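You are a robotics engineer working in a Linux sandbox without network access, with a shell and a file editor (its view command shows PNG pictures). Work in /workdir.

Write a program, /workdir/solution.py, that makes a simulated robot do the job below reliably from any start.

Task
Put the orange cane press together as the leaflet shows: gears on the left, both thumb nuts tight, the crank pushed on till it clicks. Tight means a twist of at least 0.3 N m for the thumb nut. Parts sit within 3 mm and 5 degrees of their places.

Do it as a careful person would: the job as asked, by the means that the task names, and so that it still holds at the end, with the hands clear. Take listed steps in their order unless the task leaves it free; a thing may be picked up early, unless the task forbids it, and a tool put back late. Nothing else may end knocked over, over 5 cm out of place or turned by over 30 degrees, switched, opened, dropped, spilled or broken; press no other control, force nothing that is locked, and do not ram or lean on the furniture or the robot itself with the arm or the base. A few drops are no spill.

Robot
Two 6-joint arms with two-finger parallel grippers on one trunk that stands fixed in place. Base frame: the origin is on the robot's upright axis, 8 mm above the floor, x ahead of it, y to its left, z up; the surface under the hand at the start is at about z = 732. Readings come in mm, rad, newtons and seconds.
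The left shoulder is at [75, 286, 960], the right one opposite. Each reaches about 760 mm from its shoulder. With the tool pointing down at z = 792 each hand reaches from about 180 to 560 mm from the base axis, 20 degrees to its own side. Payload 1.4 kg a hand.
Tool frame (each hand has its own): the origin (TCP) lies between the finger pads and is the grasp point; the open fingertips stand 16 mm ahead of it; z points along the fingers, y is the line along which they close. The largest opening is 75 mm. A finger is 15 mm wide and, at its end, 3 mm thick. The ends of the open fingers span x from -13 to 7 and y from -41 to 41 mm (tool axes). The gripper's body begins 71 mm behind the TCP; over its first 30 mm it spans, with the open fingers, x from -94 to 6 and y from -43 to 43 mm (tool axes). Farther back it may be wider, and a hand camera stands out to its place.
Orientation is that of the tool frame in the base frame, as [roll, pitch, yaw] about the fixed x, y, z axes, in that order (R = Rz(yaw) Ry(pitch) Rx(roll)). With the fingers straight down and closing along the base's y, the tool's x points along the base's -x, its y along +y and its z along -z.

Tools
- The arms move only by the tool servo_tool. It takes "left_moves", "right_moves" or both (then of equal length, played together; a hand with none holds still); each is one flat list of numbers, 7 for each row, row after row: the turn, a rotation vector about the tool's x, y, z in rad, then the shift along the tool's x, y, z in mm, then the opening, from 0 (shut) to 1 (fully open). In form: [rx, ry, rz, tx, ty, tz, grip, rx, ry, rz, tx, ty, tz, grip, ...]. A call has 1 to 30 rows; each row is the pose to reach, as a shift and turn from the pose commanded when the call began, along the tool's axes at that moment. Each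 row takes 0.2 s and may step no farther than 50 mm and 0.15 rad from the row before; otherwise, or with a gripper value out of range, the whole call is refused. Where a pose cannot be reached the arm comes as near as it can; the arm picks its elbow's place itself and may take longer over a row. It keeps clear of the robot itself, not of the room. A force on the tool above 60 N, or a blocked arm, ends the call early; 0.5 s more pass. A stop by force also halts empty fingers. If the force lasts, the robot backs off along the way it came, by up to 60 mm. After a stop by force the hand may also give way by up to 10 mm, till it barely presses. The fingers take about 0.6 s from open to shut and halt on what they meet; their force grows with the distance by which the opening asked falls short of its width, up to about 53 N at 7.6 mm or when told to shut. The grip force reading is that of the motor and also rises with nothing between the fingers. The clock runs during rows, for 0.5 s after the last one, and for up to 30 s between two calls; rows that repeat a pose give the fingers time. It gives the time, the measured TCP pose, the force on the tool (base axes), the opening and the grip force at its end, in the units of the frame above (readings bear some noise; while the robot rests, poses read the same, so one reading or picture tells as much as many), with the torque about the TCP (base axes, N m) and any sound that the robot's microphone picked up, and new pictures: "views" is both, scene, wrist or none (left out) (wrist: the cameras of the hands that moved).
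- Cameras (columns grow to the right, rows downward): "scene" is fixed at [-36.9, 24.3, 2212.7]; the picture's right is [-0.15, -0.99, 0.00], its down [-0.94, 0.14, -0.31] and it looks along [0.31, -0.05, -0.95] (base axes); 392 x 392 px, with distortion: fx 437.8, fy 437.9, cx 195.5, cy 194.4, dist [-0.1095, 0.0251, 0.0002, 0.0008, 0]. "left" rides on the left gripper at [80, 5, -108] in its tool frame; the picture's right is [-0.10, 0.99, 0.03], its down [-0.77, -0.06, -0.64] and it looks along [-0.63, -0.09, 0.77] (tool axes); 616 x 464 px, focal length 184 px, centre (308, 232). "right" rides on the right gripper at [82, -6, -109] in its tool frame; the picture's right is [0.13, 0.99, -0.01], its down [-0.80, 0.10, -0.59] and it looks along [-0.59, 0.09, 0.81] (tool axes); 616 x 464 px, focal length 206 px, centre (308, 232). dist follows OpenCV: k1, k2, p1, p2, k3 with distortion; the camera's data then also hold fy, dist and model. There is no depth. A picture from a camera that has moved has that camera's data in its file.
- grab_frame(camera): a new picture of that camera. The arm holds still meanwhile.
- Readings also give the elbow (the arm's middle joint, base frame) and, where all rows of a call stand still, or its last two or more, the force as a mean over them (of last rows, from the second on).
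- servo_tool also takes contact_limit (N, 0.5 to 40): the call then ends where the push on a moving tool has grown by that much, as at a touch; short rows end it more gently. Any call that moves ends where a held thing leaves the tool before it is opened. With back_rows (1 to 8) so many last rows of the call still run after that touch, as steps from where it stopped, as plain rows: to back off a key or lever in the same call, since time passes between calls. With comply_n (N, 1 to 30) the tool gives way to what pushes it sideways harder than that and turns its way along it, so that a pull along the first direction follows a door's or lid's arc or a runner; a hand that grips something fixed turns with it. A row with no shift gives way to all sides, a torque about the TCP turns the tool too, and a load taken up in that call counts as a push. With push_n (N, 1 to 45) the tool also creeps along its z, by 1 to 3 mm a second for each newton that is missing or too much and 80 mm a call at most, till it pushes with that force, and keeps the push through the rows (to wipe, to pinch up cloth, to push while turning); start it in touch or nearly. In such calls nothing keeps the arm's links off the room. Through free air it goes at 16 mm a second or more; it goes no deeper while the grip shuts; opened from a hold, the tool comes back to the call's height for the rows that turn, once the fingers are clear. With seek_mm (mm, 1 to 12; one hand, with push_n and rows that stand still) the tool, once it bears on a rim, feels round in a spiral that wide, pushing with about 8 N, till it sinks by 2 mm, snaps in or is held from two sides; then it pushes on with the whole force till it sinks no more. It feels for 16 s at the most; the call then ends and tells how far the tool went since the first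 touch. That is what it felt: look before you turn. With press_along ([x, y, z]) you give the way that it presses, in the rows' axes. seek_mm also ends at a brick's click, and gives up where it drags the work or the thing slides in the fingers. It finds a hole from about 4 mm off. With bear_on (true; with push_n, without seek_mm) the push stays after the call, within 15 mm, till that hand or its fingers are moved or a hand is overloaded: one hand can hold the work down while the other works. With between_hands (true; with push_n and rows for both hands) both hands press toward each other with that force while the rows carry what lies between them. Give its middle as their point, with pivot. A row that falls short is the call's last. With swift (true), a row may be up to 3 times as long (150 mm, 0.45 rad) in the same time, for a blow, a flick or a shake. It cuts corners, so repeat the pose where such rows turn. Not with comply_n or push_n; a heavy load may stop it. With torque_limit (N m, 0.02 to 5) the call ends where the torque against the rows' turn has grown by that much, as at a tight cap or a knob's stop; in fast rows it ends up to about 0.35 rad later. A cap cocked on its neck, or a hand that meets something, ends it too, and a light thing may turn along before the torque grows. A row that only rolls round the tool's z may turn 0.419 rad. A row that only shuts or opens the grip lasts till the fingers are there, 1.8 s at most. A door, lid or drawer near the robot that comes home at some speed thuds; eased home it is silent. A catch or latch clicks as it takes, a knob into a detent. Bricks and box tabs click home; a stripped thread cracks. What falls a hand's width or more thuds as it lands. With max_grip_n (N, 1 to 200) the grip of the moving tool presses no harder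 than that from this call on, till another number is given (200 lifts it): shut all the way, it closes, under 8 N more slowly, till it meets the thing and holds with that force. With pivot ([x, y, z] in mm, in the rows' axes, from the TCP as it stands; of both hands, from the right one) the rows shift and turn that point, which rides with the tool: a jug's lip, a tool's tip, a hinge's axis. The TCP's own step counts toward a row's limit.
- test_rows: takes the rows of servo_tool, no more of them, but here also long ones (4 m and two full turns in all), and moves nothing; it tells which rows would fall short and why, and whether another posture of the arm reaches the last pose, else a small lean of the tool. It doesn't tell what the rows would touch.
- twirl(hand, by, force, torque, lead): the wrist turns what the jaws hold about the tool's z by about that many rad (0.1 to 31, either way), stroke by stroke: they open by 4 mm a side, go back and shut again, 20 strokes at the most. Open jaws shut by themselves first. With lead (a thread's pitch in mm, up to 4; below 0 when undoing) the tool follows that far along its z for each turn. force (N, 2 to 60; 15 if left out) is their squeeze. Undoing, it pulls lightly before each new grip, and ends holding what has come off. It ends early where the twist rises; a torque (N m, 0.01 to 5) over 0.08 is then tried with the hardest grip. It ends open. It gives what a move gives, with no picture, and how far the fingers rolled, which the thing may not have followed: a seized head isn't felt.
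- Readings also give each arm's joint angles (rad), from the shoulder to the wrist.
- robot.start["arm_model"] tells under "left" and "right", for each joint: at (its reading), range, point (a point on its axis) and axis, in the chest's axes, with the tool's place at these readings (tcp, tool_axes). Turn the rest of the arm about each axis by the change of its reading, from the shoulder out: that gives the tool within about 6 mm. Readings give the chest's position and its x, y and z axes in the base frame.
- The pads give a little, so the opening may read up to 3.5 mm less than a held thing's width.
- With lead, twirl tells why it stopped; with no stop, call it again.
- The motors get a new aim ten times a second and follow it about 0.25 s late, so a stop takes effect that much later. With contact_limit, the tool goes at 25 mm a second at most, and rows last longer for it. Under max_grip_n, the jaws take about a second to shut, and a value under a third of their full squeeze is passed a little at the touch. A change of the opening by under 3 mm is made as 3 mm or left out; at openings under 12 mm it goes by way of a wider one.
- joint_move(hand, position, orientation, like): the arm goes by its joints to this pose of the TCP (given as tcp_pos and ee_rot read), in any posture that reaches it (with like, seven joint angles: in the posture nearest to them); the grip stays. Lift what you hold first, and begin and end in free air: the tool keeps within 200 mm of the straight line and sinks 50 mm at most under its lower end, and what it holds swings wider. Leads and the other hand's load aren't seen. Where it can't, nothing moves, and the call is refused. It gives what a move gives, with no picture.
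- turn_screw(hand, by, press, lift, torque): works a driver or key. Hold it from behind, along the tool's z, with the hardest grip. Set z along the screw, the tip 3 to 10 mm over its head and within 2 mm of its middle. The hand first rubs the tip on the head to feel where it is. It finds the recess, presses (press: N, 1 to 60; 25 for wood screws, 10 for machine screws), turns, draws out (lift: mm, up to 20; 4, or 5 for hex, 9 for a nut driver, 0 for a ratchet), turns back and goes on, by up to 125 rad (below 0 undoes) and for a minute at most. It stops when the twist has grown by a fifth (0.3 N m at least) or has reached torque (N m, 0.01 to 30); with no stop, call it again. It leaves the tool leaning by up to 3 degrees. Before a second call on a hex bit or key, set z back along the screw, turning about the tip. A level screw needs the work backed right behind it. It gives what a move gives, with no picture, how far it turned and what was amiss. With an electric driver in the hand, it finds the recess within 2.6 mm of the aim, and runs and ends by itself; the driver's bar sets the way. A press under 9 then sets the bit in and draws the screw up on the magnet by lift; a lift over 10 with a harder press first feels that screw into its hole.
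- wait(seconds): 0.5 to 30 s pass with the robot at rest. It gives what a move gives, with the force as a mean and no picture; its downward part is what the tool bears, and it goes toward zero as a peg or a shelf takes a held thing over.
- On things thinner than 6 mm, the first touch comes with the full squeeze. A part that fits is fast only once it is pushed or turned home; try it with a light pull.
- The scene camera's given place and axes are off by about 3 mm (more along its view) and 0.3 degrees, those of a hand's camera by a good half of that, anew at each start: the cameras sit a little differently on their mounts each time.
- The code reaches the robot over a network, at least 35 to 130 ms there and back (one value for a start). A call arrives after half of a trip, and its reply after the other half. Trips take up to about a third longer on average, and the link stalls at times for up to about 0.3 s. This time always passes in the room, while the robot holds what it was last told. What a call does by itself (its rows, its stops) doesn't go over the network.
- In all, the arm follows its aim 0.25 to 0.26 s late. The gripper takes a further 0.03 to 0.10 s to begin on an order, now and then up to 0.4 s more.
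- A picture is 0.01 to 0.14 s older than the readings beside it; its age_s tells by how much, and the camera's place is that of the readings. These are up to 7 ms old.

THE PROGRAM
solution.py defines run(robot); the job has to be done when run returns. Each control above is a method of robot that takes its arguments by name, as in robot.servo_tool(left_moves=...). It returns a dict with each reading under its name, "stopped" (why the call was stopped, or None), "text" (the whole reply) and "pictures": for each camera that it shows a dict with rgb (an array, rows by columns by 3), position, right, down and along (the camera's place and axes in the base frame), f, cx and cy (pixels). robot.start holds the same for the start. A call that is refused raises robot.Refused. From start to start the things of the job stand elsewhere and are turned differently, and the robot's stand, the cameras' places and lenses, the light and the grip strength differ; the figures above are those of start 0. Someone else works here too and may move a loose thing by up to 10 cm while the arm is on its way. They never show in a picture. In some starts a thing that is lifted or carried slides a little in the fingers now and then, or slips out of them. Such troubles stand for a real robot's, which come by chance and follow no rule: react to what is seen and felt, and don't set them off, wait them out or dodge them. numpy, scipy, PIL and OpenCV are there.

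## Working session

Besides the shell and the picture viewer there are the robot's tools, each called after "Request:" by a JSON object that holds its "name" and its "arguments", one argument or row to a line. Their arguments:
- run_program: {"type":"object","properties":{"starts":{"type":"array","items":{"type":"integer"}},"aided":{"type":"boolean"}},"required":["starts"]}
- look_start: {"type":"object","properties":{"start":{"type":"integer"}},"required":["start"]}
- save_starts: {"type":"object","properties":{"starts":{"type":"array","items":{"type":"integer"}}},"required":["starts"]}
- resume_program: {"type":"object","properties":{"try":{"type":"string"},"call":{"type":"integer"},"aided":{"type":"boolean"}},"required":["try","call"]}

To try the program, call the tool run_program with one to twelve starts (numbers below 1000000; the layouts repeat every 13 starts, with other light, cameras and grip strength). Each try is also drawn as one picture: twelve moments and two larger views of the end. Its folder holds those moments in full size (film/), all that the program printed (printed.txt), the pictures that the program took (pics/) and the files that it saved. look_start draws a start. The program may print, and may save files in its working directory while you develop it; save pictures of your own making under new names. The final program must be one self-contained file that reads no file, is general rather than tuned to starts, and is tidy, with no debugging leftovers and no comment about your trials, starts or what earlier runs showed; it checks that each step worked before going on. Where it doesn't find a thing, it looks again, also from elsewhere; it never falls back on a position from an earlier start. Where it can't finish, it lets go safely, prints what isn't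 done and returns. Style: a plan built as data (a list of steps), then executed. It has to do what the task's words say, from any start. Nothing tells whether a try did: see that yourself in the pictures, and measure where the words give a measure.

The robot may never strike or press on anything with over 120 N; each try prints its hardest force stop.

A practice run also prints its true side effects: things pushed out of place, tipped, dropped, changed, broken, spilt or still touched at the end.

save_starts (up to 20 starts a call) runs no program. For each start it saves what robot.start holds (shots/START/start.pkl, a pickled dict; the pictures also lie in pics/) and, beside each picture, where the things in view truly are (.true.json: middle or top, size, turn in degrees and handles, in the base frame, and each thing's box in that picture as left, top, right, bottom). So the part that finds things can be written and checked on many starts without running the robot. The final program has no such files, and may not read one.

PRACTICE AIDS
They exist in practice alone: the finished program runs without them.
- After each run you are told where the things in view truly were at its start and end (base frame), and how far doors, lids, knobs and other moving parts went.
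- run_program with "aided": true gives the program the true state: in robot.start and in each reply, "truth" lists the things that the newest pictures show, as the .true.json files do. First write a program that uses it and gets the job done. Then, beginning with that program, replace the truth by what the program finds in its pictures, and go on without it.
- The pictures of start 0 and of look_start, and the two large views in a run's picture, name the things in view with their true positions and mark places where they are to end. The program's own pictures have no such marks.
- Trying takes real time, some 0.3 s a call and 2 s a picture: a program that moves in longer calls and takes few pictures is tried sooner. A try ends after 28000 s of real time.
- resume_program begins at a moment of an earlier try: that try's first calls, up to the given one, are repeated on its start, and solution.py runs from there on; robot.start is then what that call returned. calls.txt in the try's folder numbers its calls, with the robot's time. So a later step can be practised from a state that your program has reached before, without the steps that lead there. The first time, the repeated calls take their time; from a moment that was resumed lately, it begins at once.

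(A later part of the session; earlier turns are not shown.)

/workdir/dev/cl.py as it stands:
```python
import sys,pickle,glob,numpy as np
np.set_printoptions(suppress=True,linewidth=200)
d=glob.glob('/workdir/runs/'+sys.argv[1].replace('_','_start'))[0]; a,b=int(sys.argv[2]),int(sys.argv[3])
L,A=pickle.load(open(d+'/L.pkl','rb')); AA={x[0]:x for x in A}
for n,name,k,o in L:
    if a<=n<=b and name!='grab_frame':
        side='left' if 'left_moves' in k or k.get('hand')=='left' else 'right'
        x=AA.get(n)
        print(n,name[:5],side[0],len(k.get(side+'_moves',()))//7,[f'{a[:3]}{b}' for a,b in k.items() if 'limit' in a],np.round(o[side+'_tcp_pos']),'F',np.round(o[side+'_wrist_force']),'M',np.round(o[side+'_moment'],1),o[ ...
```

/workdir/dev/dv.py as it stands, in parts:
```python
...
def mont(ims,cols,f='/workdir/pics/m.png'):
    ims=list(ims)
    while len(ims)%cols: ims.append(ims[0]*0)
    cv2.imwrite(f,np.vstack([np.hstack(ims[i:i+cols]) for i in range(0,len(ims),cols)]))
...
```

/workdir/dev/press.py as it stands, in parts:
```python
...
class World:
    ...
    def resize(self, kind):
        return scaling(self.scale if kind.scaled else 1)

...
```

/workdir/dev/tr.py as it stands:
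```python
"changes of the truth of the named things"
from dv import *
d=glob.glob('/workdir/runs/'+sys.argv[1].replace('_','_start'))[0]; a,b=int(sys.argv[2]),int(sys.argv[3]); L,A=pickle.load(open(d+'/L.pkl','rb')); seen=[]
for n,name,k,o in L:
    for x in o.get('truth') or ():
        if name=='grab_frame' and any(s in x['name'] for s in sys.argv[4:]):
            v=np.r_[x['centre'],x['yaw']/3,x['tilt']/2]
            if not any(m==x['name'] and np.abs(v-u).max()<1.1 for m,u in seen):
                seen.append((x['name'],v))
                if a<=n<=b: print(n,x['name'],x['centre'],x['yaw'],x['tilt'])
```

```bash
cd /workdir; sed -n '1,/def push_on/p' src/p9_work.py
```

```text
# ------------------------------------------------------------------------------------- the work

SURVEY = ((-15, 340, 1020, 5), (5, 430, 1060, 28), (35, 420, 1060, 25), (55, 350, 1020, 5))
MOST_MOVES, MOST_REFITS = 30, 5
TIGHT, FIRM, EMPTY = 0.5, 4, 0.9
GROPING = np.array([0.6 * math.sqrt(k) * turn("z", 2.4 * k)[:2, 0] for k in range(36)])


class Worker:
    """Looks, moves and fetches things. `out` lists the hands that are not parked, in the order in which they came."""

    def __init__(self, robot):
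        self.robot, self.belief = robot, Filter()
        self.hands = [Hand(robot, side, self.belief) for side in SIDES]
        self.world = World(self.belief, self.hands, robot.start["pictures"]["scene"])
        self.hands[0].partner, self.hands[1].partner = self.hands[::-1]
        self.out, self.surveys = [], 0

    def scene(self):
        return self.world.scene_view(self.robot.grab_frame(camera="scene")["pictures"]["scene"])

    def begin(self):
        """Lifts both arms and swings them aside."""
        for hand in self.hands:
            hand.rest_here()
            lifted, parked = hand.q - (0, 0.35, 0, 0, 0, 0), stance(hand.side, *PARKED)
            hand.glide([lifted, np.r_[parked[0], lifted[1:]], parked], opening=FULL_OPENING)
            hand.rest_here()

    def look_around(self):
        """Views of the whole table from all cameras, each time from slightly other places."""
        self.park()
        views, change = [self.scene()], (0, 10, -10)[self.surveys % 3] * np.array([1, 0, -1, 0])
        self.surveys += 1
        for hand in self.hands:
            for place in SURVEY + change:
                hand.glide([stance(hand.side, *place)], opening=FULL_OPENING)
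                views.insert(1, self.world.hand_view(hand, hand.picture()))
            hand.glide([stance(hand.side, *place) for place in (SURVEY[2], SURVEY[1], PARKED)])
        return views

    def survey(self, extra=()):
        """Finds the frame, and the parts that are not known yet or no longer where they were."""
        world, views = self.world, self.look_around()

        def rating(thing):
            return max(world.observe(view, thing) for view in views) if thing else UNSEEN

        untouched = world.frame is None
        if untouched:
            world.frame = world.discover(views[:1] if self.surveys == 1 else views, FRAME, (np.abs(AREA_X - 480) < 230) & (np.abs(AREA_Y) < 350))
            if rating(world.frame) < LIKELY:
                world.things, world.frame = [], None
                raise Setback("the frame is not seen")
            world.find_table_top(views)
        else:
            for thing in [thing for thing in [world.frame] + world.loose_things() if rating(thing) < LIKELY and thing.kind.grips]:
                world.forget(thing)
        wanted = ON_THE_TABLE + extra
        for kind in wanted:
            if len(world.find(kind)) < wanted.count(kind):
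                thing = world.discover(views, kind, world.table_top * world.trust, kind.rests + kind.falls * (not untouched))
                if thing and rating(thing) < (SURE if kind in extra else UNSEEN):
                    world.forget(thing)
                elif thing:
                    thing.has_fallen = not untouched
            if kind is BLUE and untouched:
                world.find_rest(views)

    def travel(self, hand, q, opening=None):
        route = [hand.q, *Room(self.world, hand, beside=[hand.partner.q]).route(q, hand.width if opening is None else opening)]
        hand.glide(route[1:], 35 if hand.opening else 14, opening)
        hand.weigh(route[-2])

    def go(self, hand, tool, opening=None, alone=True):
        """Takes a hand to a pose by a clear way; if it is to be alone, the other one makes room first."""
        if alone:
            self.park(but=hand)
        self.out += [hand] * (hand not in self.out)
        self.travel(hand, hand.joints(tool), opening)

    def park(self, but=None):
        while self.out not in ([], [but]):
            self.travel(self.out[-1], stance(self.out[-1].side, *PARKED))
            self.out.pop()

    def look(self, hand, subject=None):
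        """Takes a picture with a hand's camera and learns from the things near it, but for the subject."""
        world = self.world
        view = world.hand_view(hand, hand.picture())
        hand.forget_views()
        world.take_bearings(view, hand)
        for thing in world.loose_things():
            if thing is not subject and norm(origin(thing.pose() - view.pose())) < 330:
                self.belief.loosen(thing.place, world.lying(thing.place.value, 0.7, 0.02))
                world.observe(view, thing, 0.5)
        return view

    def watch(self, hand, thing, beside=None):
        """Takes a hand to where its camera sees a thing well, alone or beside the other one at these postures."""
        hand.tried.append(best_view(self.world, hand, thing, beside))
        self.go(hand, hand.tried[-1], FULL_OPENING, not beside)

    def look_at_load(self, thing):
        """Sees how a thing sits in the fingers, as it may have slid."""
        views = [self.look(hand, thing) for hand in self.out[::-1]]
        if not self.world.track(views, thing, twist_spread((0.4, 0.1, 0.4), (0.004, 0.012, 0.004), inv(thing.place.value))):
            raise Setback(f"the {thing.kind.name} is not seen in the fingers")

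    def make_sure(self, hand, thing, tool):
        """Looks whether a thing is still at its place. Gives a tool pose at the thing, set right by that look."""
        world, grip = self.world, inv(thing.pose()) @ tool
        if world.confirm(self.look(hand, thing), thing) < LIKELY:
            world.trust[around(thing.pose(), 30)] *= 0.6
            world.forget(thing)
            raise Setback(f"the {thing.kind.name} is gone")
        if np.abs(difference(thing.pose() @ grip, tool) / tolerance(15, 15, 15, 14)).max() > 1:
            raise Setback(f"the {thing.kind.name} is not where it was")
        return thing.pose() @ grip

    def drag(self, thing, hand, tool, way):
        """Moves a thing that cannot be gripped where it lies, with the fingertips on top of it."""
        hand.tried.append(tool)
        self.go(hand, raised(tool, 40 * Z), 0)
        tool = self.make_sure(hand, thing, tool)
        hand.feel(between(hand.pose(), tool, 4))
        hand.rub(np.vstack([[tool] * 3, between(tool, raised(tool, way), 5)]), 5)
        hand.slide(raised(tool, way + 50 * Z))
        place = raised(thing.place.value, way)
        self.belief.reset(thing.place, place, self.world.lying(place, 10, 0.2))
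        self.world.confirm(self.look(hand, thing), thing)

    def seize(self, hand, thing, tool, way, grip, width):
        """Comes down a way to a tool pose at a thing and shuts the fingers on it."""
        opening = opening_for(width)
        hand.glide(hand.line(hand.pose(), raised(tool, 40 * unit(way))), 12, opening)
        hand.glide(hand.line(hand.pose(), raised(tool, 5 * Z)), 4, contact_limit=1.5 * LIGHT_TOUCH)
        if norm(origin(hand.pose() - tool)) < 22:
            hand.settle(raised(tool, 4 * Z), tolerance(1.5, 1.5, 4, 2), tries=4)
            hand.settle(tool, tolerance(2, 2, 1.3, 2.5), tries=5)
        arrived = np.abs(difference(hand.pose(), tool) / tolerance(6, 6, 6.5, 7)).max() < 1
        if arrived:
            hand.grip(0)
        if not max(EMPTY, width - 3.5) < hand.width < width + 1.5:
            hand.grip(opening)
            hand.slide(raised(tool, way))
            raise Setback(f"the fingers {'missed' if arrived else 'did not get to'} the {thing.kind.name}")
        place = twist(untwist(inv(hand.pose()) @ tool) * (1, 0, 1, 0, 1, 0)) @ inv(grip)
        self.world.hand_over(thing, hand, place, twist_spread((2.5, 0.7, 2.5), (0.015, 0.02, 0.015), inv(place)))
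        hand.bear(thing.kind.weight, apply(place, [thing.kind.balance])[0])

    def pick(self, thing, planner):
        """Takes a thing from the table."""
        choice = planner.best_grip(thing, self.out[:1])
        if choice is None:
            return self.drag(thing, *planner.best_pull(thing))
        hand, tool, grip, width = choice
        hand.tried.append(tool)
        above = raised(tool, way_out(tool))
        self.go(hand, above, FULL_OPENING if Room(self.world, hand).crowding(above, 0 * Z, FULL_OPENING) < 0.5 else opening_for(width))
        self.seize(hand, thing, self.make_sure(hand, thing, tool), way_out(tool), grip, width)
        thing.home, thing.grip, thing.last_hold = thing.pose(), inv(thing.place.value), None
        hand.slide(raised(hand.pose(), way_out(tool)))

    def lay(self, hand, thing, spot, pose):
        """Lowers the held thing to a pose below it, by touch, and lets it drop onto the spot."""
        world = self.world
        hand.feel(between(hand.pose(), pose @ inv(thing.place.value), 2))
        place = shift(*origin(thing.pose() - pose)[:2]) @ inv(world.table.pose()) @ spot
        hand.release(20)
        world.hand_over(thing, world.table, place, world.lying(place, 3, 0.08))
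        hand.slide(raised(hand.pose(), way_out(hand.pose())))

    def set_down(self, hand, thing, spot, tool):
        pose, corners = tool @ thing.place.value, self.world.scale * thing.kind.shape.corners
        pose = shift(z=apply(spot, corners)[:, 2].min() - apply(pose, corners)[:, 2].min()) @ pose
        self.go(hand, raised(pose, 45 * Z) @ inv(thing.place.value))
        self.look_at_load(thing)
        hand.feel(between(hand.pose(), raised(pose, 10 * Z) @ inv(thing.place.value), 4))
        if hand.settle(raised(pose, 7 * Z), tolerance(4, 4, 4, 1.5), thing.place.value, tries=3) > 2.5:
            self.world.trust[around(spot, 30)] *= 0.9
            hand.slide(raised(hand.pose(), 30 * Z))
            raise Setback("something lies in the way")
        self.lay(hand, thing, spot, pose)

    def put_back(self, thing):
        """Lays the held thing where it was taken from."""
        thing.place.value = inv(thing.grip)
        self.go(thing.carrier, raised(thing.home, way_out(thing.home @ thing.grip)) @ thing.grip)
        self.lay(thing.carrier, thing, thing.home, thing.home)

    def enter(self, hand, thing, step, release):
        """Brings the held thing into the mouth of its seat; if it meets the rim, tries a little aside.

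        Gives its poses on the way in, by the way that is left.
        """
        world, mouth = self.world, step.entry

        def on_way(left, aside=0.0):
            way = max(left - step.drops[release], 0) * step.direction + aside
            return world.frame.pose() @ world.sized(raised(step.releases[release], way))

        tools = np.array([on_way(left) for left in (0, step.entry, step.entry + step.hover)]) @ inv(thing.place.value)
        hand.tried.append(tools[0])
        self.go(hand, tools[-1])
        with contextlib.suppress(Setback):
            margins = np.array([15 * Z, 20 * SIDES[hand.side] * Y, -50 * tools[0, :3, 2]])
            self.watch(hand.partner, thing, list(hand.joints(raised(tools[:, None], margins).reshape(-1, 4, 4))))
        self.look_at_load(thing)
        for aside in step.play * GROPING[:step.tries] @ [X, np.cross(X, step.direction)]:
            hand.slide(*(on_way(mouth + spare, aside) @ inv(thing.place.value) for spare in (12, 9)))
            axes = world.frame.pose()[:3, :3]
            turns, tangent = hand.arc(axes @ step.direction, thing.place.value)
            axes += np.outer(tangent - axes @ step.direction, step.direction)
            for _ in range(3):
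                self.look_at_load(thing)
                before = thing.pose()
                miss = hand.settle(raised(on_way(mouth, aside), 7 * tangent), step.aim, thing.place.value, axes)
                if miss < 1 and norm(origin(thing.pose() - before)) < 6:
                    break
            for beyond in (0, 6):
                hand.swing(turns * (step.entry - step.probe - beyond - self.way_left(thing, step)))
                depth = step.entry - self.way_left(thing, step)
                if depth > 0.7 * step.probe:
                    return on_way
            mouth = step.entry - np.clip(depth - 3, -2.5, 2.5)
        hand.slide(on_way(step.entry + step.hover) @ inv(thing.place.value))
        raise Setback(f"the {thing.kind.name} did not find its way in")

    def way_left(self, thing, step):
        """How far a thing is from its seat along the way in, going by its foremost corner."""
        world, corners = self.world, thing.kind.shape.corners
        now = apply(world.sized(inv(world.frame.pose()) @ thing.pose(), -1), corners)
        return (now @ step.direction).min() - (apply(step.seat, corners) @ step.direction).min()

    def let_go(self, hand, thing, pose):
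        hand.release(12)

    def shove_home(self, hand, thing, pose):
        """Lets the pan go on its near stop; the fingertip outside it shoves it off, so that it drops between the stops."""
        frame = self.world.frame.pose()
        hand.settle(pose, tolerance(1.2, 0.5, 1.2, (0.6, 2, 0.5)), thing.place.value, frame)
        start = hand.pose()
        hand.release(12)
        tips = np.sort(apply(inv(frame) @ start, box(3, hand.width / 2, [2 * PAD]))[:, 0])
        goal = raised(start, frame[:3, :3] @ (-thing.overshoot - PAN_EDGE * self.world.scale - tips[1], 0, 3))
        for short in (9, 3, 0):
            hand.settle(raised(goal, -short * frame[:3, 0]), tolerance(0.6 + short / 4, 0.8, 2, 1.5), axes=frame, tries=4)
        hand.glide(hand.line(goal, raised(goal, 3 * Z - 6 * frame[:3, 0])), 12, hand.width + 12)

    def leave(self, hand, thing, step, way):
        self.world.hand_over(thing, self.world.frame, self.world.sized(step.seat), twist_spread(1.5, 0.03))
        hand.slide(raised(hand.pose(), way))

    def lower_in(self, hand, thing, step, release):
        """Lowers the held thing into its seat and lets it go. It is lined up anew at each stop and where it snags."""
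        drop, grip = step.drops[release], inv(thing.place.value)
        way, left_at = (step.entry + step.hover - drop) * Z, inv(step.seat) @ shift(step.shove, 0, -drop) @ step.releases[release]
        thing.last_hold = thing.last_hold or (hand, self.world.sized(left_at) @ grip, way, grip, hand.width)
        on_way, stops, snags = self.enter(hand, thing, step, release), [*step.stops, drop], 0
        while snags < 3:
            hand.feel(between(hand.pose(), on_way(stops[0]) @ inv(thing.place.value), 3))
            left = self.way_left(thing, step) + 2
            if left > stops[0] + 8:
                snags, stops[-1] = snags + 1, step.drops.max()
            else:
                left = stops.pop(0)
                if not stops:
                    step.let_go(self, hand, thing, on_way(drop))
                    return self.leave(hand, thing, step, way)
            with contextlib.suppress(Setback):
                self.look_at_load(thing)
            hand.settle(on_way(left), tolerance(0.8, 0.7, 2.5, 1.0), thing.place.value, self.world.frame.pose(), 5)
        hand.slide(on_way(step.entry + step.hover) @ inv(thing.place.value))
        raise Setback(f"the {thing.kind.name} did not go in")

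    def push_on(self, hand, thing, step, release):
```

```bash
cd /workdir/dev; python3 cl.py 049_234 39 62 200 | cut -c1-250; grep '!!' ../runs/049_start234/log.txt | head; python3 - <<'E'
from dv import *
d='/workdir/runs/049_start234/ov/'
mont([cv2.resize(cv2.imread(d+f'{n}.jpg'),(420,420)) for n in (54,55,62,63,90,94)],3)
E
sed -n '/^\[.*crank/,$p' ../runs/049_start244/log.txt | grep -v "depth\|locate\|settle\|weigh\|track" | cut -c1-150 | head -60;  python3 tr.py 049_244 0 3000 crank | tail -12
```

```text
39 servo r 3 [] [ 356. -395.  751.] F [ 1.  0. 10.] M [-0.1  0.1  0. ] 20.0 lead [-0.1  1.3  0.1 -1.9  0.4 -0.4] 
40 servo r 3 [] [ 356. -395.  752.] F [-0.  0.  3.] M [-0.1 -0.1 -0. ] 2.2 lead [-0.1  0.3  0.1 -0.5  0.2 -0.2] 
41 servo r 9 [] [ 355. -395.  811.] F [ 0.  0. -3.] M [ 0.  -0.1  0. ] 2.2 lead [-0.  -1.6 -0.8  0.5  0.3 -0.2] 
43 servo r 30 [] [ 396. -202.  958.] F [ 0.  0. -2.] M [ 0.1  0.1 -0. ] 2.2 lead  
44 servo r 19 [] [ 384. -150.  909.] F [-0.  0.  0.] M [0.  0.1 0. ] 2.2 lead [ 0.1  0.8  0.2 -0.9  1.   0.2] 
45 servo l 25 [] [445.  36. 933.] F [0. 1. 1.] M [ 0.1 -0.   0. ] 75.0 lead [ 0.3  1.2  0.4 -0.7 -0.8  0.4] 
48 servo r 4 [] [ 380. -149.  895.] F [-0. -0.  0.] M [0.  0.1 0.1] 2.2 lead [ 0.4  0.8  0.4 -1.1  1.5  0.3] 
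51 servo r 3 [] [ 383. -148.  896.] F [-0.  0. -1.] M [-0.  0. -0.] 2.2 lead [ 0.3 -0.  -0.1 -0.5  0.6  0.2] 
52 servo r 8 ['con11'] [ 380. -150.  878.] F [-1.  0.  0.] M [-0.   0.1 -0. ] 2.2 lead [-0.   0.9 -0.2 -0.3  0.5 -0.1] 
53 servo r 19 ['con11'] [ 377. -147.  819.] F [ 0. -0.  0.] M [0.  0.1 0. ] 2.2 lead [ 0.3  0.8  0.2 -1.   1.5  0.4] 
56 servo r 3 [] [ 379. -148.  822.] F [ 1.  0. -1.] M [0.  0.1 0. ] 2.2 lead [ 0.2 -0.7 -0.1 -0.5  0.6  0. ] 
57 servo r 3 [] [ 379. -148.  822.] F [ 0. -0. -1.] M [-0.  0. -0.] 2.2 lead [ 0.1 -0.8 -0.1 -0.5  0.5  0. ] 
58 servo r 3 [] [ 380. -147.  825.] F [ 1. -0. -1.] M [ 0.   0.1 -0. ] 2.2 lead [ 0.1 -0.3 -0.1 -0.4  0.5 -0.1] 
59 servo r 15 ['con11'] [ 380. -146.  811.] F [-0. -1.  1.] M [0. 0. 0.] 0.0 lead  stopped in row 5 (right hand): the held thing left the tool; the commanded pose is now the measured one
60 joint l 0 [] [445.  36. 934.] F [ 1.  0. -1.] M [0. 0. 0.] 75.0 lead  
61 joint r 0 [] [ 380. -146.  811.] F [0. 0. 1.] M [ 0. -0. -0.] 0.0 lead [0.  0.1 0.  0.1 0.  0. ] 
   [59] !! stopped in row 5 (right hand): the held thing left the tool; the commanded pose is now the measured one
   [559] !! stopped in row 11 (right hand): the force on the tool changed by as much as was asked; the commanded pose now lies on the row's line, as far along as the tool got
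   [1163] !! heard: snap
[2099] crank t=3286 cpu=213
  [2099-2099] best_grip left at [620. 154. 757.] turn -0 tilt 37
  [2102] confirm 0.81 frame -1.00 moved [-1.9 -0.2 -0.1 -0.   0.  -0.1] true [ 501.1 -138.2  749.5]
  [2107-2108] grip 0 -> 6.8
[2109] crank t=3311 cpu=215
  [2113-2114] feel True off [-1.4  2.3 -0.5  0.2  0.1  0. ] F[-1. -0.  0.]
  [2114-2115] feel True off [ 0.5 -1.5  1.8 -0.1 -0.2 -0.2] F[-2.  1. -0.]
[2117] crank t=3330 cpu=216
  [2117-2117] best_grip right at [335.  96. 758.] turn -0 tilt 22
  [2121] confirm 0.63 frame -1.00 moved [-0.5  2.2  0.3 -0.1  0.  -0.2] true [ 501.7 -142.3  748. ]
  [2129-2130] grip 0 -> 6.9
[2131] crank t=3360 cpu=217
   [2133] !! heard: thud, thud
   [2133] !! stopped in row 16 (right hand): the held thing left the tool; the commanded pose is now the measured one
   [2134] !! heard: thud
   [2135] !! heard: thud
crank: the right arm stopped short: stopped in row 16 (right hand): the held thing left the tool; the commanded pose is now the measured one
  [2136-2158] survey scale 0.945 [ 504. -144.  746.] 
  [2158-2177] survey scale 0.945 [ 504. -144.  746.] crank[228 313]
[2177] crank t=3450 cpu=224
  [2177-2177] best_pull !! PULL left [228. 313.] by [104. -60.] tilt 4
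crank: the left arm stopped short: out of reach
  [2180-2203] survey scale 0.945 [ 504. -144.  746.] crank[227 312]
[2203] crank t=3505 cpu=228
  [2203-2203] best_pull !! PULL left [227. 312.] by [104. -60.] tilt 4
  [2205] tried 0.36 frame 0.67 moved [0. 0. 0. 0. 0. 0.] true [ 622.3 -487.1    8. ]
crank: the crank is gone
  [2205-2228] survey scale 0.945 [ 504. -144.  746.] 
[2228] crank t=3560 cpu=234
crank: no crank is seen
  [2228-2247] survey scale 0.945 [ 504. -144.  746.] crank[229 316]
[2247] crank t=3596 cpu=237
  [2247-2247] best_pull !! PULL left [229. 316.] by [104. -60.] tilt 12
  [2249] tried 0.23 frame 0.67 moved [0. 0. 0. 0. 0. 0.] true [ 648.6 -368.2    8. ]
crank: the crank is gone
  [2249-2272] survey scale 0.945 [ 504. -144.  746.] crank[221 283]
[2272] crank t=3653 cpu=245
  [2272-2272] best_pull !! PULL left [221. 283.] by [104. -60.] tilt 12
  [2274] tried 0.19 frame -1.00 moved [0. 0. 0. 0. 0. 0.] true [ 657.5 -333.6    8. ]
crank: the crank is gone
  [2274-2297] survey scale 0.945 [ 504. -144.  746.] crank[246 350]
[2297] crank t=3710 cpu=252
  [2297-2297] best_pull !! PULL left [246. 350.] by [104. -60.] tilt 12
  [2299] tried 0.37 frame -1.00 moved [-0.4  0.8  0.   0.   0.  -0.7] true [ 616.8 -500.5    8. ]
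crank: the crank is not where it was
[2299] crank t=3718 cpu=255
  [2299-2299] best_grip left at [190. 455. 758.] turn 0 tilt 0
  [2302] tried 0.45 frame -1.00 moved [ 0.4  0.8 -0.1 -0.   0.   0.5] true [ 616.6 -576.8    8.1]
crank: the crank is not where it was
  [2302-2322] survey scale 0.945 [ 504. -144.  746.] 
[2322] crank t=3770 cpu=260
crank: no crank is seen
  [2322-2343] survey scale 0.945 [ 503. -144.  746.] crank[234 341]
[2343] crank t=3809 cpu=263
  [2343-2343] best_pull !! PULL left [234. 341.] by [116. -31.] tilt 12
  [2345] tried 0.43 frame -1.00 moved [-0.3  0.3  0.1  0.   0.  -0.5] true [ 680.5 -447.5    8. ]
crank: the crank is not where it was
[2345] crank t=3819 cpu=267
  [2345-2345] best_pull !! PULL left [134. 395.] by [116. -31.] tilt 12
  [2348] tried 0.38 frame -1.00 moved [ 0.2  2.3 -0.1  0.   0.   0.2] true [ 645.9 -320.4    8.1]
7 press crank [651.0, 202.0, 760.0] 1.0 90
2110 press crank [628.0, 203.0, 811.0] 1.0 90
2113 press crank [375.0, 66.0, 803.0] -89.0 89
2121 press crank [375.0, 64.0, 760.0] -90.0 90
2132 press crank [374.0, 58.0, 820.0] -89.0 90
2138 press crank [342.0, 138.0, 20.0] -156.0 90
```

View /workdir/pics/m.png

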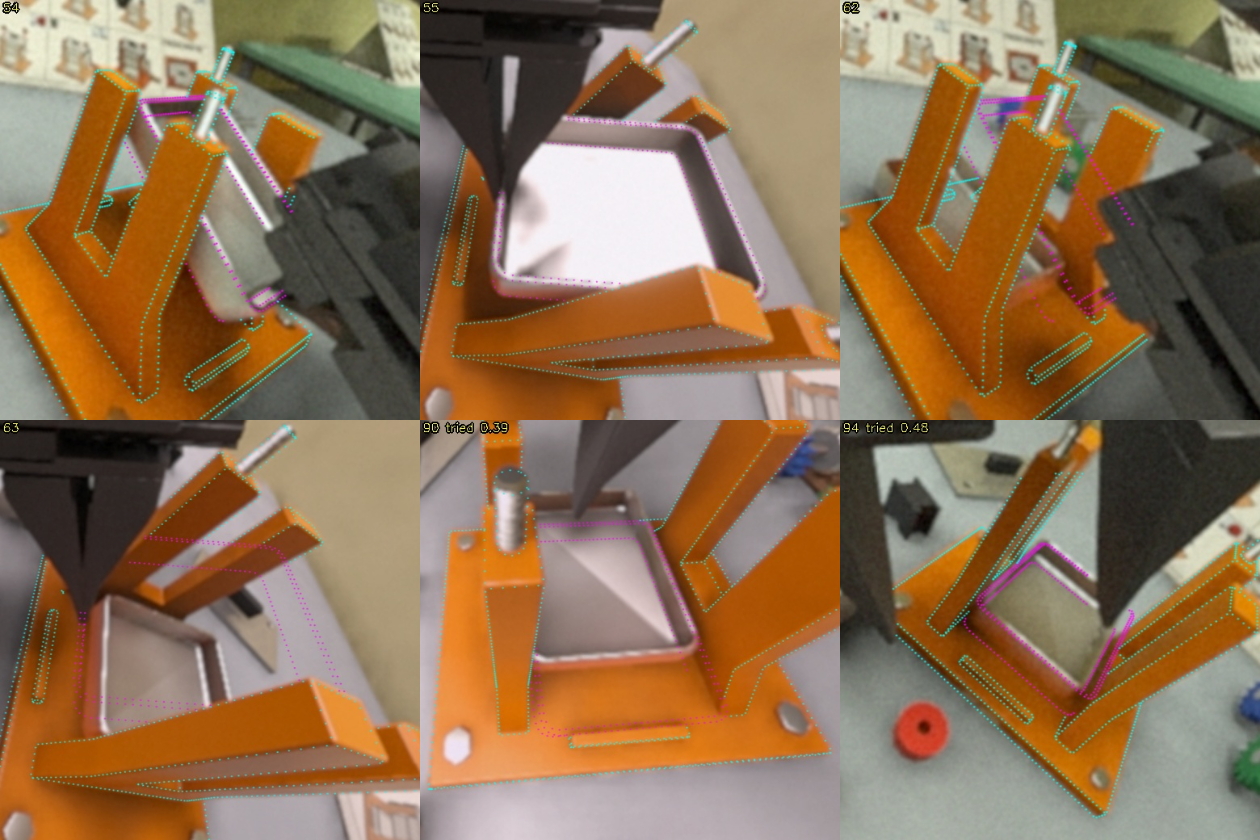

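```bash
cd /workdir/dev; grep -v "^  " ../runs/049_start244/log.txt | sed 's/ t=.*//' | tr '\n' ';' | cut -c1-1900; echo; W=18 python3 nuts2.py 049_start244 049_start233 | sed 's/F0.*M0.*\] F/F/; s/rows//; s/stopped in //' | grep "row\|workdir" | cut -c1-200 > /tmp/n; head -16 /tmp/n; echo; tail -14 /tmp/n; python3 cl.py 049_244 2130 2136 20 | cut -c1-150
```

```text
[27] juice pan;[36] juice pan;[74] juice pan;[87] left brass bearing;[98] left brass bearing;[113] left brass bearing;[116] right brass bearing;[126] right brass bearing;[139] right brass bearing;[142] green gear roller;[149] green gear roller;[169] green gear roller;[173] left white bearing;[181] left white bearing;[197] left white bearing;[200] right white bearing;[213] right white bearing;right white bearing: the left arm stopped short: stopped in row 12 (left hand): the held thing left the tool; the commanded pose is now the measured one;[240] right white bearing;[248] right white bearing;[256] right white bearing;[267] right white bearing;[281] right white bearing;[284] blue gear roller;[293] blue gear roller;[314] blue gear roller;[318] left black bearing;[328] left black bearing;[336] left black bearing;[345] left black bearing;[367] left black bearing;[370] right black bearing;[380] right black bearing;[388] right black bearing;[401] right black bearing;[420] right black bearing;[424] top plate;[432] top plate;[447] top plate;[450] left thumb nut;[459] left thumb nut;[474] left thumb nut;left thumb nut: the nut did not go down tight;[733] left thumb nut;left thumb nut: the nut did not go down tight;[1034] left thumb nut;[1251] right thumb nut;[1262] right thumb nut;[1280] right thumb nut;right thumb nut: the nut did not go down tight;[1620] right thumb nut;right thumb nut: the nut did not go down tight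;[2036] right thumb nut;[2099] crank;[2109] crank;[2117] crank;[2131] crank;crank: the right arm stopped short: stopped in row 16 (right hand): the held thing left the tool; the commanded pose is now the measured one;[2177] crank;crank: the left arm stopped short: out of reach;[2203] crank;crank: the crank is gone;[2228] crank;crank: no crank is seen;[2247] crank;crank: the crank is gone;[2272] crank;crank: the crank is gone;[2297] crank;crank: the crank is not w

/workdir/runs/049_start233
542 r  26 tilt 12 w 27.6 F [1. 1. 1.] M [-0.16  0.04 -0.34] dq [ -3.   0.  -0.  -1.  20. 134.] row 20  | yaw 39.0 z 900.0 899.0
553 r  26 tilt 12 w 27.6 F [-0.  1. -0.] M [-0.13  0.05 -0.73] dq [-0.  0.  0. -1.  1.  7.] row 3 ( | yaw 36.0 z 900.0 899.0
564 r  26 tilt 13 w 27.6 F [0. 0. 1.] M [ 0.02  0.16 -0.48] dq [ 0.  0. -0. -1.  1. 10.] row 4 ( | yaw 34.0 z 900.0 899.0
693 r  26 tilt 12 w 27.6 F [-0.  0. -0.] M [ 0.05 -0.01 -0.43] dq [ -3.  -1.   1.  -7.  19. 145.] row 21  | yaw -61.0 z 900.0 899.0
701 r  27 tilt 12 w 27.6 F [-0.  0.  1.] M [-0.01  0.17 -0.07] dq [ 0. -0.  1. -3.  0. 14.] row 4 ( | yaw -62.0 z 900.0 899.0
710 r  27 tilt 13 w 27.6 F [-1. -1. -0.] M [ 0.15 -0.46 -0.1 ] dq [ 0.  0. -0. -3.  1. 14.] row 3 ( | yaw -62.0 z 900.0 899.0
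718 r  26 tilt 13 w 27.3 F [1. 1. 3.] M [-0.04  0.31 -0.18] dq [ 0. -1.  1. -4. -0. 16.] row 3 ( | yaw -63.0 z 900.0 899.0
726 r  27 tilt 12 w 27.6 F [0. 1. 1.] M [-0.13  0.24  0.04] dq [ 0. -0.  1. -3.  0. 15.] row 4 ( | yaw -63.0 z 900.0 899.0
735 r  27 tilt 13 w 27.3 F [-0.  0.  1.] M [-0.15  0.17 -0.01] dq [ 0. -0.  1. -4.  0. 17.] row 4 ( | yaw -63.0 z 900.0 899.0
747 r  27 tilt 12 w 27.6 F [1. 0. 4.] M [-0.16  0.31 -0.07] dq [ 0.  0. -0. -3.  0. 16.] row 4 ( | yaw -63.0 z 900.0 899.0
755 r  26 tilt 13 w 27.8 F [-1.  0. -0.] M [-0.13 -0.16 -0.16] dq [ 0.  0. -0. -3.  0. 16.] row 3 ( | yaw -65.0 z 900.0 899.0
763 r  26 tilt 13 w 27.3 F [-2.  0.  0.] M [-0.03 -0.35 -0.14] dq [ 0. -1.  1. -4.  0. 18.] row 4 ( | yaw -65.0 z 900.0 899.0
772 r  27 tilt 13 w 27.6 F [-1.  1. -1.] M [-0.17 -0.32 -0.16] dq [ 0. -0.  1. -4.  0. 18.] row 5 ( | yaw -65.0 z 900.0 899.0
780 r  27 tilt 13 w 27.6 F [-1.  1.  1.] M [-0.14  0.11 -0.25] dq [ 0. -1.  1. -4.  0. 19.] row 5 ( | yaw -65.0 z 900.0 899.0
789 r  26 tilt 13 w 27.6 F [ 0. -0.  2.] M [-0.03  0.17 -0.23] dq [-0. -1.  1. -4.  0. 19.] row 4 ( | yaw -65.0 z 900.0 899.0

1953 r  18 tilt 26 w 25.5 F [-2. -2.  0.] M [ 0.23  0.08 -0.12] dq [  2.  -5.  10. -13.  12.  31.] row 7 ( | yaw -80.0 z 906.0 905.0
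1961 r  18 tilt 26 w 25.5 F [-2. -0. -0.] M [ 0.25  0.06 -0.09] dq [  2.  -5.  10. -14.  12.  32.] row 7 ( | yaw -80.0 z 906.0 905.0
1970 r  18 tilt 25 w 25.5 F [-1. -0.  1.] M [ 0.2   0.06 -0.12] dq [  2.  -6.  11. -14.  11.  31.] row 7 ( | yaw -81.0 z 906.0 905.0
1980 r  18 tilt 25 w 25.5 F [-3. -1.  0.] M [ 0.16 -0.03 -0.34] dq [  2.  -5.   9. -12.  11.  29.] row 6 ( | yaw -81.0 z 906.0 905.0
1991 r  18 tilt 26 w 25.5 F [ 0. -0. -1.] M [ 0.26  0.04 -0.1 ] dq [  2.  -5.   9. -13.  12.  32.] row 7 ( | yaw -81.0 z 906.0 905.0
1999 r  18 tilt 26 w 25.5 F [-1. -1. -0.] M [ 0.25  0.05 -0.12] dq [  2.  -6.  10. -14.  12.  32.] row 7 ( | yaw -81.0 z 906.0 905.0
2007 r  18 tilt 25 w 25.5 F [-0. -1. -0.] M [ 0.29  0.01 -0.12] dq [  2.  -6.  11. -14.  12.  32.] row 7 ( | yaw -81.0 z 906.0 905.0
2044 r  18 tilt 40 w 25.5 F [-2.  0. -1.] M [ 0.21  0.03 -0.28] dq [  4.  -7.  13. -18.  19.  30.] row 7 ( | yaw -82.0 z 906.0 905.0
2052 r  19 tilt 39 w 27.1 F [-2.  2.  0.] M [ 0.09  0.09 -0.42] dq [ 0. -1.  2. -3.  1.  4.] row 3 ( | yaw -81.0 z 906.0 905.0
2060 r  19 tilt 40 w 25.6 F [-1. -1.  0.] M [ 0.21  0.09 -0.13] dq [  4.  -8.  14. -20.  19.  32.] row 8 ( | yaw -82.0 z 906.0 905.0
2068 r  19 tilt 40 w 27.1 F [-2.  2.  0.] M [ 0.15  0.1  -0.44] dq [ 0. -1.  3. -4.  2.  5.] row 3 ( | yaw -82.0 z 906.0 905.0
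2076 r  19 tilt 40 w 25.6 F [-1. -0. -0.] M [ 0.24  0.07 -0.11] dq [  4.  -8.  14. -20.  19.  32.] row 8 ( | yaw -82.0 z 906.0 905.0
2085 r  18 tilt 39 w 27.3 F [-2.  1. -0.] M [ 0.03 -0.04 -0.52] dq [ 1. -2.  4. -5.  3.  7.] row 3 ( | yaw -82.0 z 906.0 905.0
2093 r  19 tilt 39 w 27.1 F [-2.  1.  0.] M [ 0.08  0.07 -0.53] dq [ 1. -2.  3. -5.  3.  6.] row 3 ( | yaw -81.0 z 906.0 905.0
2130 servo r 3 [] [355.  70. 768.] F [-0.  1.  1.] M [ 0.   0.1 -0. ] 6.9 lead [ 0.2  0.6  0.1 -0.4 -0.  -0. ] 
2131 servo r 8 [] [355.  61. 828.] F [ 0.  0. -3.] M [0. 0. 0.] 6.8 lead [-0.5 -2.  -0.5 -0.  -0.6 -0.4] 
2133 servo r 30 [] [397.  45. 970.] F [3. 1. 0.] M [ 0. -0.  0.] 0.0 lead  stopped in row 16 (r
2134 joint l 0 [] [ 159.  572. 1038.] F [-0.  0. -1.] M [ 0. -0. -0.] 26.8 lead  
2135 joint r 0 [] [397.  45. 970.] F [-0.  0.  0.] M [-0.  0. -0.] 0.0 lead  
2136 servo r 4 [] [397.  45. 970.] F [-0. -0.  1.] M [-0.  0. -0.] 12.0 lead [-0.   0.1  0.  -0.1 -0.  -0.1] 
```

```bash
cd /workdir; sed -n '1,/^class Room/p' src/p8*.py;  sed -n '/    def escapes/,/^def best_stroke/p' src/p8*.py; sed -n '/^def best_fingerhold/,$p' src/p8*.py | tail -n +11
```

```text
# ------------------------------------------------------------------------------------- planning

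FAR = 25
HAND_OVER_COST = 4.0
STROKE_STEP = 7.5 * DEG
PARKED = (-70, 290, 1040, 15)
HEEL = (-92, 0, -55, 1)


def stance(side, inwards, radius, height, tilt):
    """Joint angles for a tool place that is given round the arm's own base, in degrees and mm."""
    azimuth = SIDES[side] * inwards * DEG
    x, y, _ = arm_base(side) + radius * turn("z", azimuth)[:3, 0]
    return inverse(side, tool_pose((x, y, height), azimuth, tilt * DEG))


def gap(a, A, b, B):
    """The clearance between two shapes at their poses, up to FAR."""
    least = FAR
    for shape, other, T in ((a, b, inv(B) @ A), (b, a, inv(A) @ B)):
        points = apply(T, shape.skin)
        points = points[((points > other.low - FAR) & (points < other.high + FAR)).all(1)]
        if len(points):
            least = min(least, other.distance(points).min())
    return least


def cheapest(costs, toll, patience=40, best=np.inf):
    """About the least sum of cost and toll below `best`, and its index. Tolls are never negative and dear to work out."""
    choice = None
    for flat in np.argsort(costs, axis=None)[:patience]:
        index = np.unravel_index(flat, costs.shape)
        if costs[index] >= best - 0.3:
            break
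        total = costs[index] + toll(*index)
        if total < best:
            best, choice = total, index
    return best, choice


def raised(T, way):
    return shift(*np.moveaxis(way, -1, 0)) @ T


def way_out(tool, length=60):
    """The way by which a tool leaves a thing on the table: half upwards, half backwards."""
    return length * unit(Z - tool[..., :3, 2])


class Room:
    def escapes(self, q):
        """Postures above or behind q, for a route to pass."""
        T = forward(self.hand.side, q)
        near = [q] + [inverse(self.hand.side, raised(T, way)) for way in (50 * Z, 110 * Z, -60 * T[:3, 2], -130 * T[:3, 2])]
        found = np.array([p - (0, lift, 0, 0, 0, 0) for p in near for lift in (0, 0.12, 0.3, 0.55)])[1:]
        return found[leeway(found) > 0.02]

    def route(self, goal, opening, caution=0.7):
        """Joint waypoints from where the arm is to the goal, ever clearer of everything away from the ends."""
        ends = np.array([self.hand.q, goal])
        nodes = np.vstack([ends, *map(self.escapes, ends)])
        at_ends = np.array([self.freedom(q, opening) for q in ends])

        def passable(q):
            allowed = (np.minimum(at_ends - 1.5, caution * at_ends) + 0.2 * caution**2 * norm((q - ends) * LEVERS)).min()
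            return self.freedom(q, opening) > min(allowed, FAR - 3)

        nodes = nodes[[passable(q) for q in nodes]]
        lengths = norm((nodes[:, None] - nodes) * LEVERS) + 20
        tested = set()
        while True:
            total, before = dijkstra(lengths, indices=1, return_predecessors=True)
            if np.isinf(total[0]) and caution > 0.3:
                return self.route(goal, opening, 0.6 * caution)
            if np.isinf(total[0]):
                raise Setback("there is no clear way for the arm")
            way = [0]
            while way[-1] != 1:
                a, b = way[-1], before[way[-1]]
                if (a, b) not in tested and not all(map(passable, np.linspace(nodes[a], nodes[b], 2 + int(lengths[a, b] / 22))[1:-1])):
                    lengths[a, b] = lengths[b, a] = np.inf
                    break
                tested.add((a, b))
                way.append(b)
            else:
                return nodes[way[1:]]


def insight(shape, eye, bodies):
    """How sharply the edges seen from an eye fix the pose of a shape. Eye and bodies are given in its frame."""
    edges = shape.edges_seen(eye, 100)
    edges = edges[in_sight(eye, edges[:, 0], bodies)]
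    rays = edges[:, 0] - eye
    across = np.cross(rays, edges[:, 1])
    slope = np.c_[unit(across), np.cross(edges[:, 0] - shape.centre, unit(across)) / shape.radius]
    return slope.T * (5e6 * edges[:, 4, 2] * norm(across) / norm(rays)**4) @ slope


def best_view(world, hand, thing, beside=None):
    """The tool pose from which a hand's camera adds most to what the other hand's camera sees of a thing."""
    room, shape, body = Room(world, hand, beside=beside), thing.kind.shape, world.body(thing)
    middle = apply(body, [shape.centre])[0]
    bearing = math.atan2(*(middle - arm_base(hand.side))[1::-1])
    aside, above, far = grid(np.arange(-100, 101, 20) * DEG, np.array([8, 25, 45, 65]) * DEG, (130, 170, 220, 290, 380))
    eyes = middle + origin(turn("z", bearing + aside) @ turn("y", above) @ shift(-far))
    aside, tilt, roll = grid((-0.5, 0, 0.5), (0.1, 0.45, 0.8), np.arange(-1.5, 1.6, 0.5))
    attitudes = tool_pose((0, 0, 0), bearing + aside, tilt, roll)
    tools = raised(attitudes, eyes[:, None] - origin(attitudes @ hand.lens))
    middles = apply(inv(tools), [middle]).reshape(-1, 3)
    framed = (unit(apply(inv(hand.lens), middles))[:, 2] > 0.8) & ~gripper_shape(FULL_OPENING).hides(origin(hand.lens), middles, 15)
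    costs = np.where(framed.reshape(len(eyes), -1), room.strain(tools, 0 * Z) / 3, np.inf)
    others = [(other.kind.shape, world.body(other)) for other in world.things if other is not thing]
    others = [(other, inv(body) @ T, 0.5) for other, T in others + hand.partner.bodies(hand.partner.q, hand.partner.width) * bool(beside)]
    known = np.eye(6) / 25 + 0.2 * bool(beside) * insight(shape, origin(inv(body) @ hand.partner.pose() @ hand.partner.lens), ())
    for i in np.flatnonzero(np.isfinite(costs.min(1))):
        costs[i] += 3 * math.log(np.trace(inv(known + insight(shape, apply(inv(body), eyes[i:i + 1])[0], others))))
    _, choice = cheapest(costs, lambda *i: np.inf if room.freedom(hand.joints(tools[i]), FULL_OPENING) < FAR - 1 else 0, 2000)
    if choice is None:
        raise Setback(f"the {thing.kind.name} cannot be looked at")
    return tools[choice]


def best_stroke(world, seat, nut):

    def toll(h, i):
        if gap(gripper_shape(0), raised(tools[h, i], 7 * Z), shape, body) < 2:
            return np.inf
        return rooms[h].crowding(tools[h, i], way, 0) + rooms[h].crowding(raised(tools[h, i], 45 * Z), way, 0)

    _, choice = cheapest(strains / 2 + 6 * (norm((loaded[which] - middle)[:, :2]) / shape.radius)**2, toll, 1500)
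    return choice and (world.arms[choice[0]], tools[choice])


def free_spots(world, thing, rests):
    """Poses for a thing on bare table in front of the robot, and what each costs."""
    kind, bare = thing.kind, world.table_top & (world.trust == 1)
    for other in world.things:
        if other is not thing:
            plan = cell(apply(world.body(other), other.kind.bulk.corners))
            cv2.fillConvexPoly(bare, cv2.convexHull(plan.round().astype(np.int32)), 0)
    x, y, yaw = grid(np.arange(280, 620, 20), np.arange(-440, 450, 20), np.arange(0, 360, 30) * DEG)
    poses, prices = [], []
    for rest in map(world.sized, rests):
        places = shift(x, y) @ turn("z", yaw) @ shift(*-apply(rest, [kind.shape.centre])[0, :2]) @ rest
        spare = sample(depth_in(bare), cell(apply(places, kind.bulk.skin[::4]))).min(1)
        costs = np.where(spare > 15, 35 / np.clip(spare, 1, 70), np.inf) + np.hypot(x - 380, y) / 300
        for _ in range(100 if len(rests) < 3 else 48):
            i = costs.argmin()
            poses.append(world.table.pose() @ places[i])
            prices.append(costs[i])
            costs[(np.hypot(x - x[i], y - y[i]) < 85) & (yaw == yaw[i])] = np.inf
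    return np.array(poses), np.array(prices)


def opening_for(width):
    return min(width + 18, FULL_OPENING)


class Planner:
    """Chooses hands, grips and, where need be, spots to set a thing down on its way to a step's seat.

    `lying` is what it should cost to finish by each hand, from each spot, with each grip.
    """

    def __init__(self, world, step):
        self.world, self.step = world, step
        poses, widths, self.grip_costs = map(np.array, zip(*step.kind.grips))
        self.grips, self.widths = world.sized(poses), widths * world.scale
        self.rooms = self.seat_costs = self.spots = self.prices = self.tips = self.lying = None

    def best_seat(self, room, grip, width):
        """The cost and the number of the easiest release."""
        step, frame = self.step, self.world.frame.pose()
        ways = (step.entry + step.hover - step.drops)[:, None] * self.world.scale * (frame[:3, :3] @ step.direction)
        tools = frame @ shift(step.shove) @ self.world.sized(step.releases) @ grip
        return cheapest(step.drops / 20 + room.strain(tools, ways), lambda i: room.crowding(tools[i], ways[i], width + 6))

    def prospects(self, thing):
        """What it should cost to finish once either hand holds the thing by each grip."""
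        self.rooms = [Room(self.world, hand, thing) for hand in self.world.arms]
        if self.seat_costs is None or np.isinf(self.seat_costs).all():
            self.seat_costs = np.array([[self.best_seat(room, *grip)[0] for grip in zip(self.grips, self.widths)] for room in self.rooms])
        if np.isinf(self.seat_costs).all():
            raise Setback("the seat is out of reach")
        kind, pose = thing.kind, thing.pose() if thing.carrier is self.world.table else thing.home
        rests, self.tips = kind.falls if kind in (GREEN, BLUE) else kind.rests, np.zeros(1)
        if kind.tip and pose[2, 2] < 0.9:
            rests, self.tips = kind.rests + kind.falls, np.array([0, -kind.tip, kind.tip])
        self.spots, self.prices = free_spots(self.world, thing, rests)
        strains = np.array([self.laying(room, self.grips)[1] for room in self.rooms])
        held = self.seat_costs
        for _ in range(4):
            self.lying = (self.prices + HAND_OVER_COST)[:, None] + strains[..., 0] + (self.grip_costs + held)[:, None]
            held = np.minimum(self.seat_costs, (strains.min(-1) + self.lying.min((0, 2))[:, None]).min(1))
        return held

    def laying(self, room, grips):
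        """The tool poses that set the thing down, by spot, grip and how far it is tipped, and their costs."""
        tipped = grips[:, None] @ shift(z=PAD) @ turn("y", self.tips) @ shift(z=-PAD)
        tools = shift(z=12 * np.abs(self.tips)) @ self.spots[:, None, None] @ tipped
        return tools, room.strain(tools, 45 * Z) + 2 * np.abs(self.tips)

    def pick_toll(self, rooms, pose, h, g):
        tool = pose @ self.grips[g]
        return rooms[h].crowding(tool, way_out(tool), opening_for(self.widths[g]))

    def best_spot(self, room, grip, width, limit, patience):
        """The cost to finish by way of the best spot, if it is below the limit, and that spot with its tool pose."""
        (tools, strains), hoped = self.laying(room, grip[None]), self.lying.min((0, 2))

        def toll(i, *how):
            crowding = room.crowding(tools[i][how], way_out(tools[i][how]), opening_for(width))
            if np.isinf(crowding):
                return crowding
            return crowding + cheapest(self.lying[:, i], functools.partial(self.pick_toll, self.rooms, self.spots[i]), 20)[0] - hoped[i]

        cost, choice = cheapest(hoped[:, None, None] + strains, toll, patience, limit)
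        return cost, choice and (self.spots[choice[0]], tools[choice])

    def best_grip(self, thing, favourites=()):
        """The hand, its tool pose, the grip and its width by which to pick the thing up, or None."""
        kind, held = thing.kind, self.prospects(thing)
        poses = thing.pose() @ turn("z", np.array(kind.turns))
        tools = poses[:, None] @ self.grips
        rooms = [Room(self.world, hand) for hand in self.world.arms]
        strains = [room.strain(tools, way_out(tools)) + (room.hand not in favourites) / 2 for room in rooms]

        def toll(h, t, g):
            crowding = self.pick_toll(rooms, poses[t], h, g)
            if np.isinf(crowding):
                return crowding
            return crowding + self.best_spot(self.rooms[h], self.grips[g], self.widths[g], self.seat_costs[h, g], 8)[0] - held[h, g]

        _, choice = cheapest((held + self.grip_costs)[:, None] + kind.turn_cost * np.abs(kind.turns)[:, None] + strains, toll, 1500)
        return choice and (self.world.arms[choice[0]], tools[choice[1:]], self.grips[choice[2]], self.widths[choice[2]])

    def best_pull(self, thing):
        """The hand, its tool pose and the straight way by which to drag a thing to where it is easier to grip."""
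        world, (bearing, length) = self.world, grid(ANY_TURN, (40, 80, 120))
        ways = length[:, None] * turn("z", bearing)[:, :3, 0]
        ends = apply(world.body(thing), [thing.kind.shape.centre]) + ways
        costs = length / 100 + (norm(ends[:, None] - origin(self.spots)) / 50 + self.prices).min(1)
        costs[sample(depth_in(world.table_top & (AREA_X > 200)), cell(ends)[None])[0] < 40] = np.inf
        for i in np.flatnonzero(np.isfinite(costs)):
            path = raised(world.body(thing), np.arange(20, length[i] + 11, 10)[:, None] * unit(ways[i]))
            clear = min(self.rooms[0].clearance([(thing.kind.bulk, T)])[0] for T in path)
            costs[i] += 12 / max(clear, 4) + 2 * max(4 - clear, 0)

        def toll(i):
            if not best_fingerhold(world, thing, ways[i]):
                return np.inf
            pose = raised(thing.pose(), ways[i])
            strains = np.array([room.strain(pose @ self.grips, 45 * Z) for room in self.rooms])
            return cheapest(strains, functools.partial(self.pick_toll, self.rooms, pose), best=5)[0]

        _, choice = cheapest(costs, toll, len(ways))
        if choice is None:
            raise Setback(f"the {thing.kind.name} is out of reach")
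        return *best_fingerhold(world, thing, ways[choice]), ways[choice]

    def best_place(self, thing):
        """Where the hand that holds the thing should put it: the number of a release, or else a spot on the table."""
        self.prospects(thing)
        hand, grip = thing.carrier, inv(thing.place.value)
        room = self.rooms[self.world.arms.index(hand)]
        seat_cost, seat = self.best_seat(room, grip, hand.width)
        _, spot = self.best_spot(room, grip, hand.width, seat_cost - 2, 100)
        if spot:
            return None, spot
        if not seat:
            raise Setback(f"there is no place to put the {thing.kind.name}")
        self.seat_costs = None
        return seat[0], None
```

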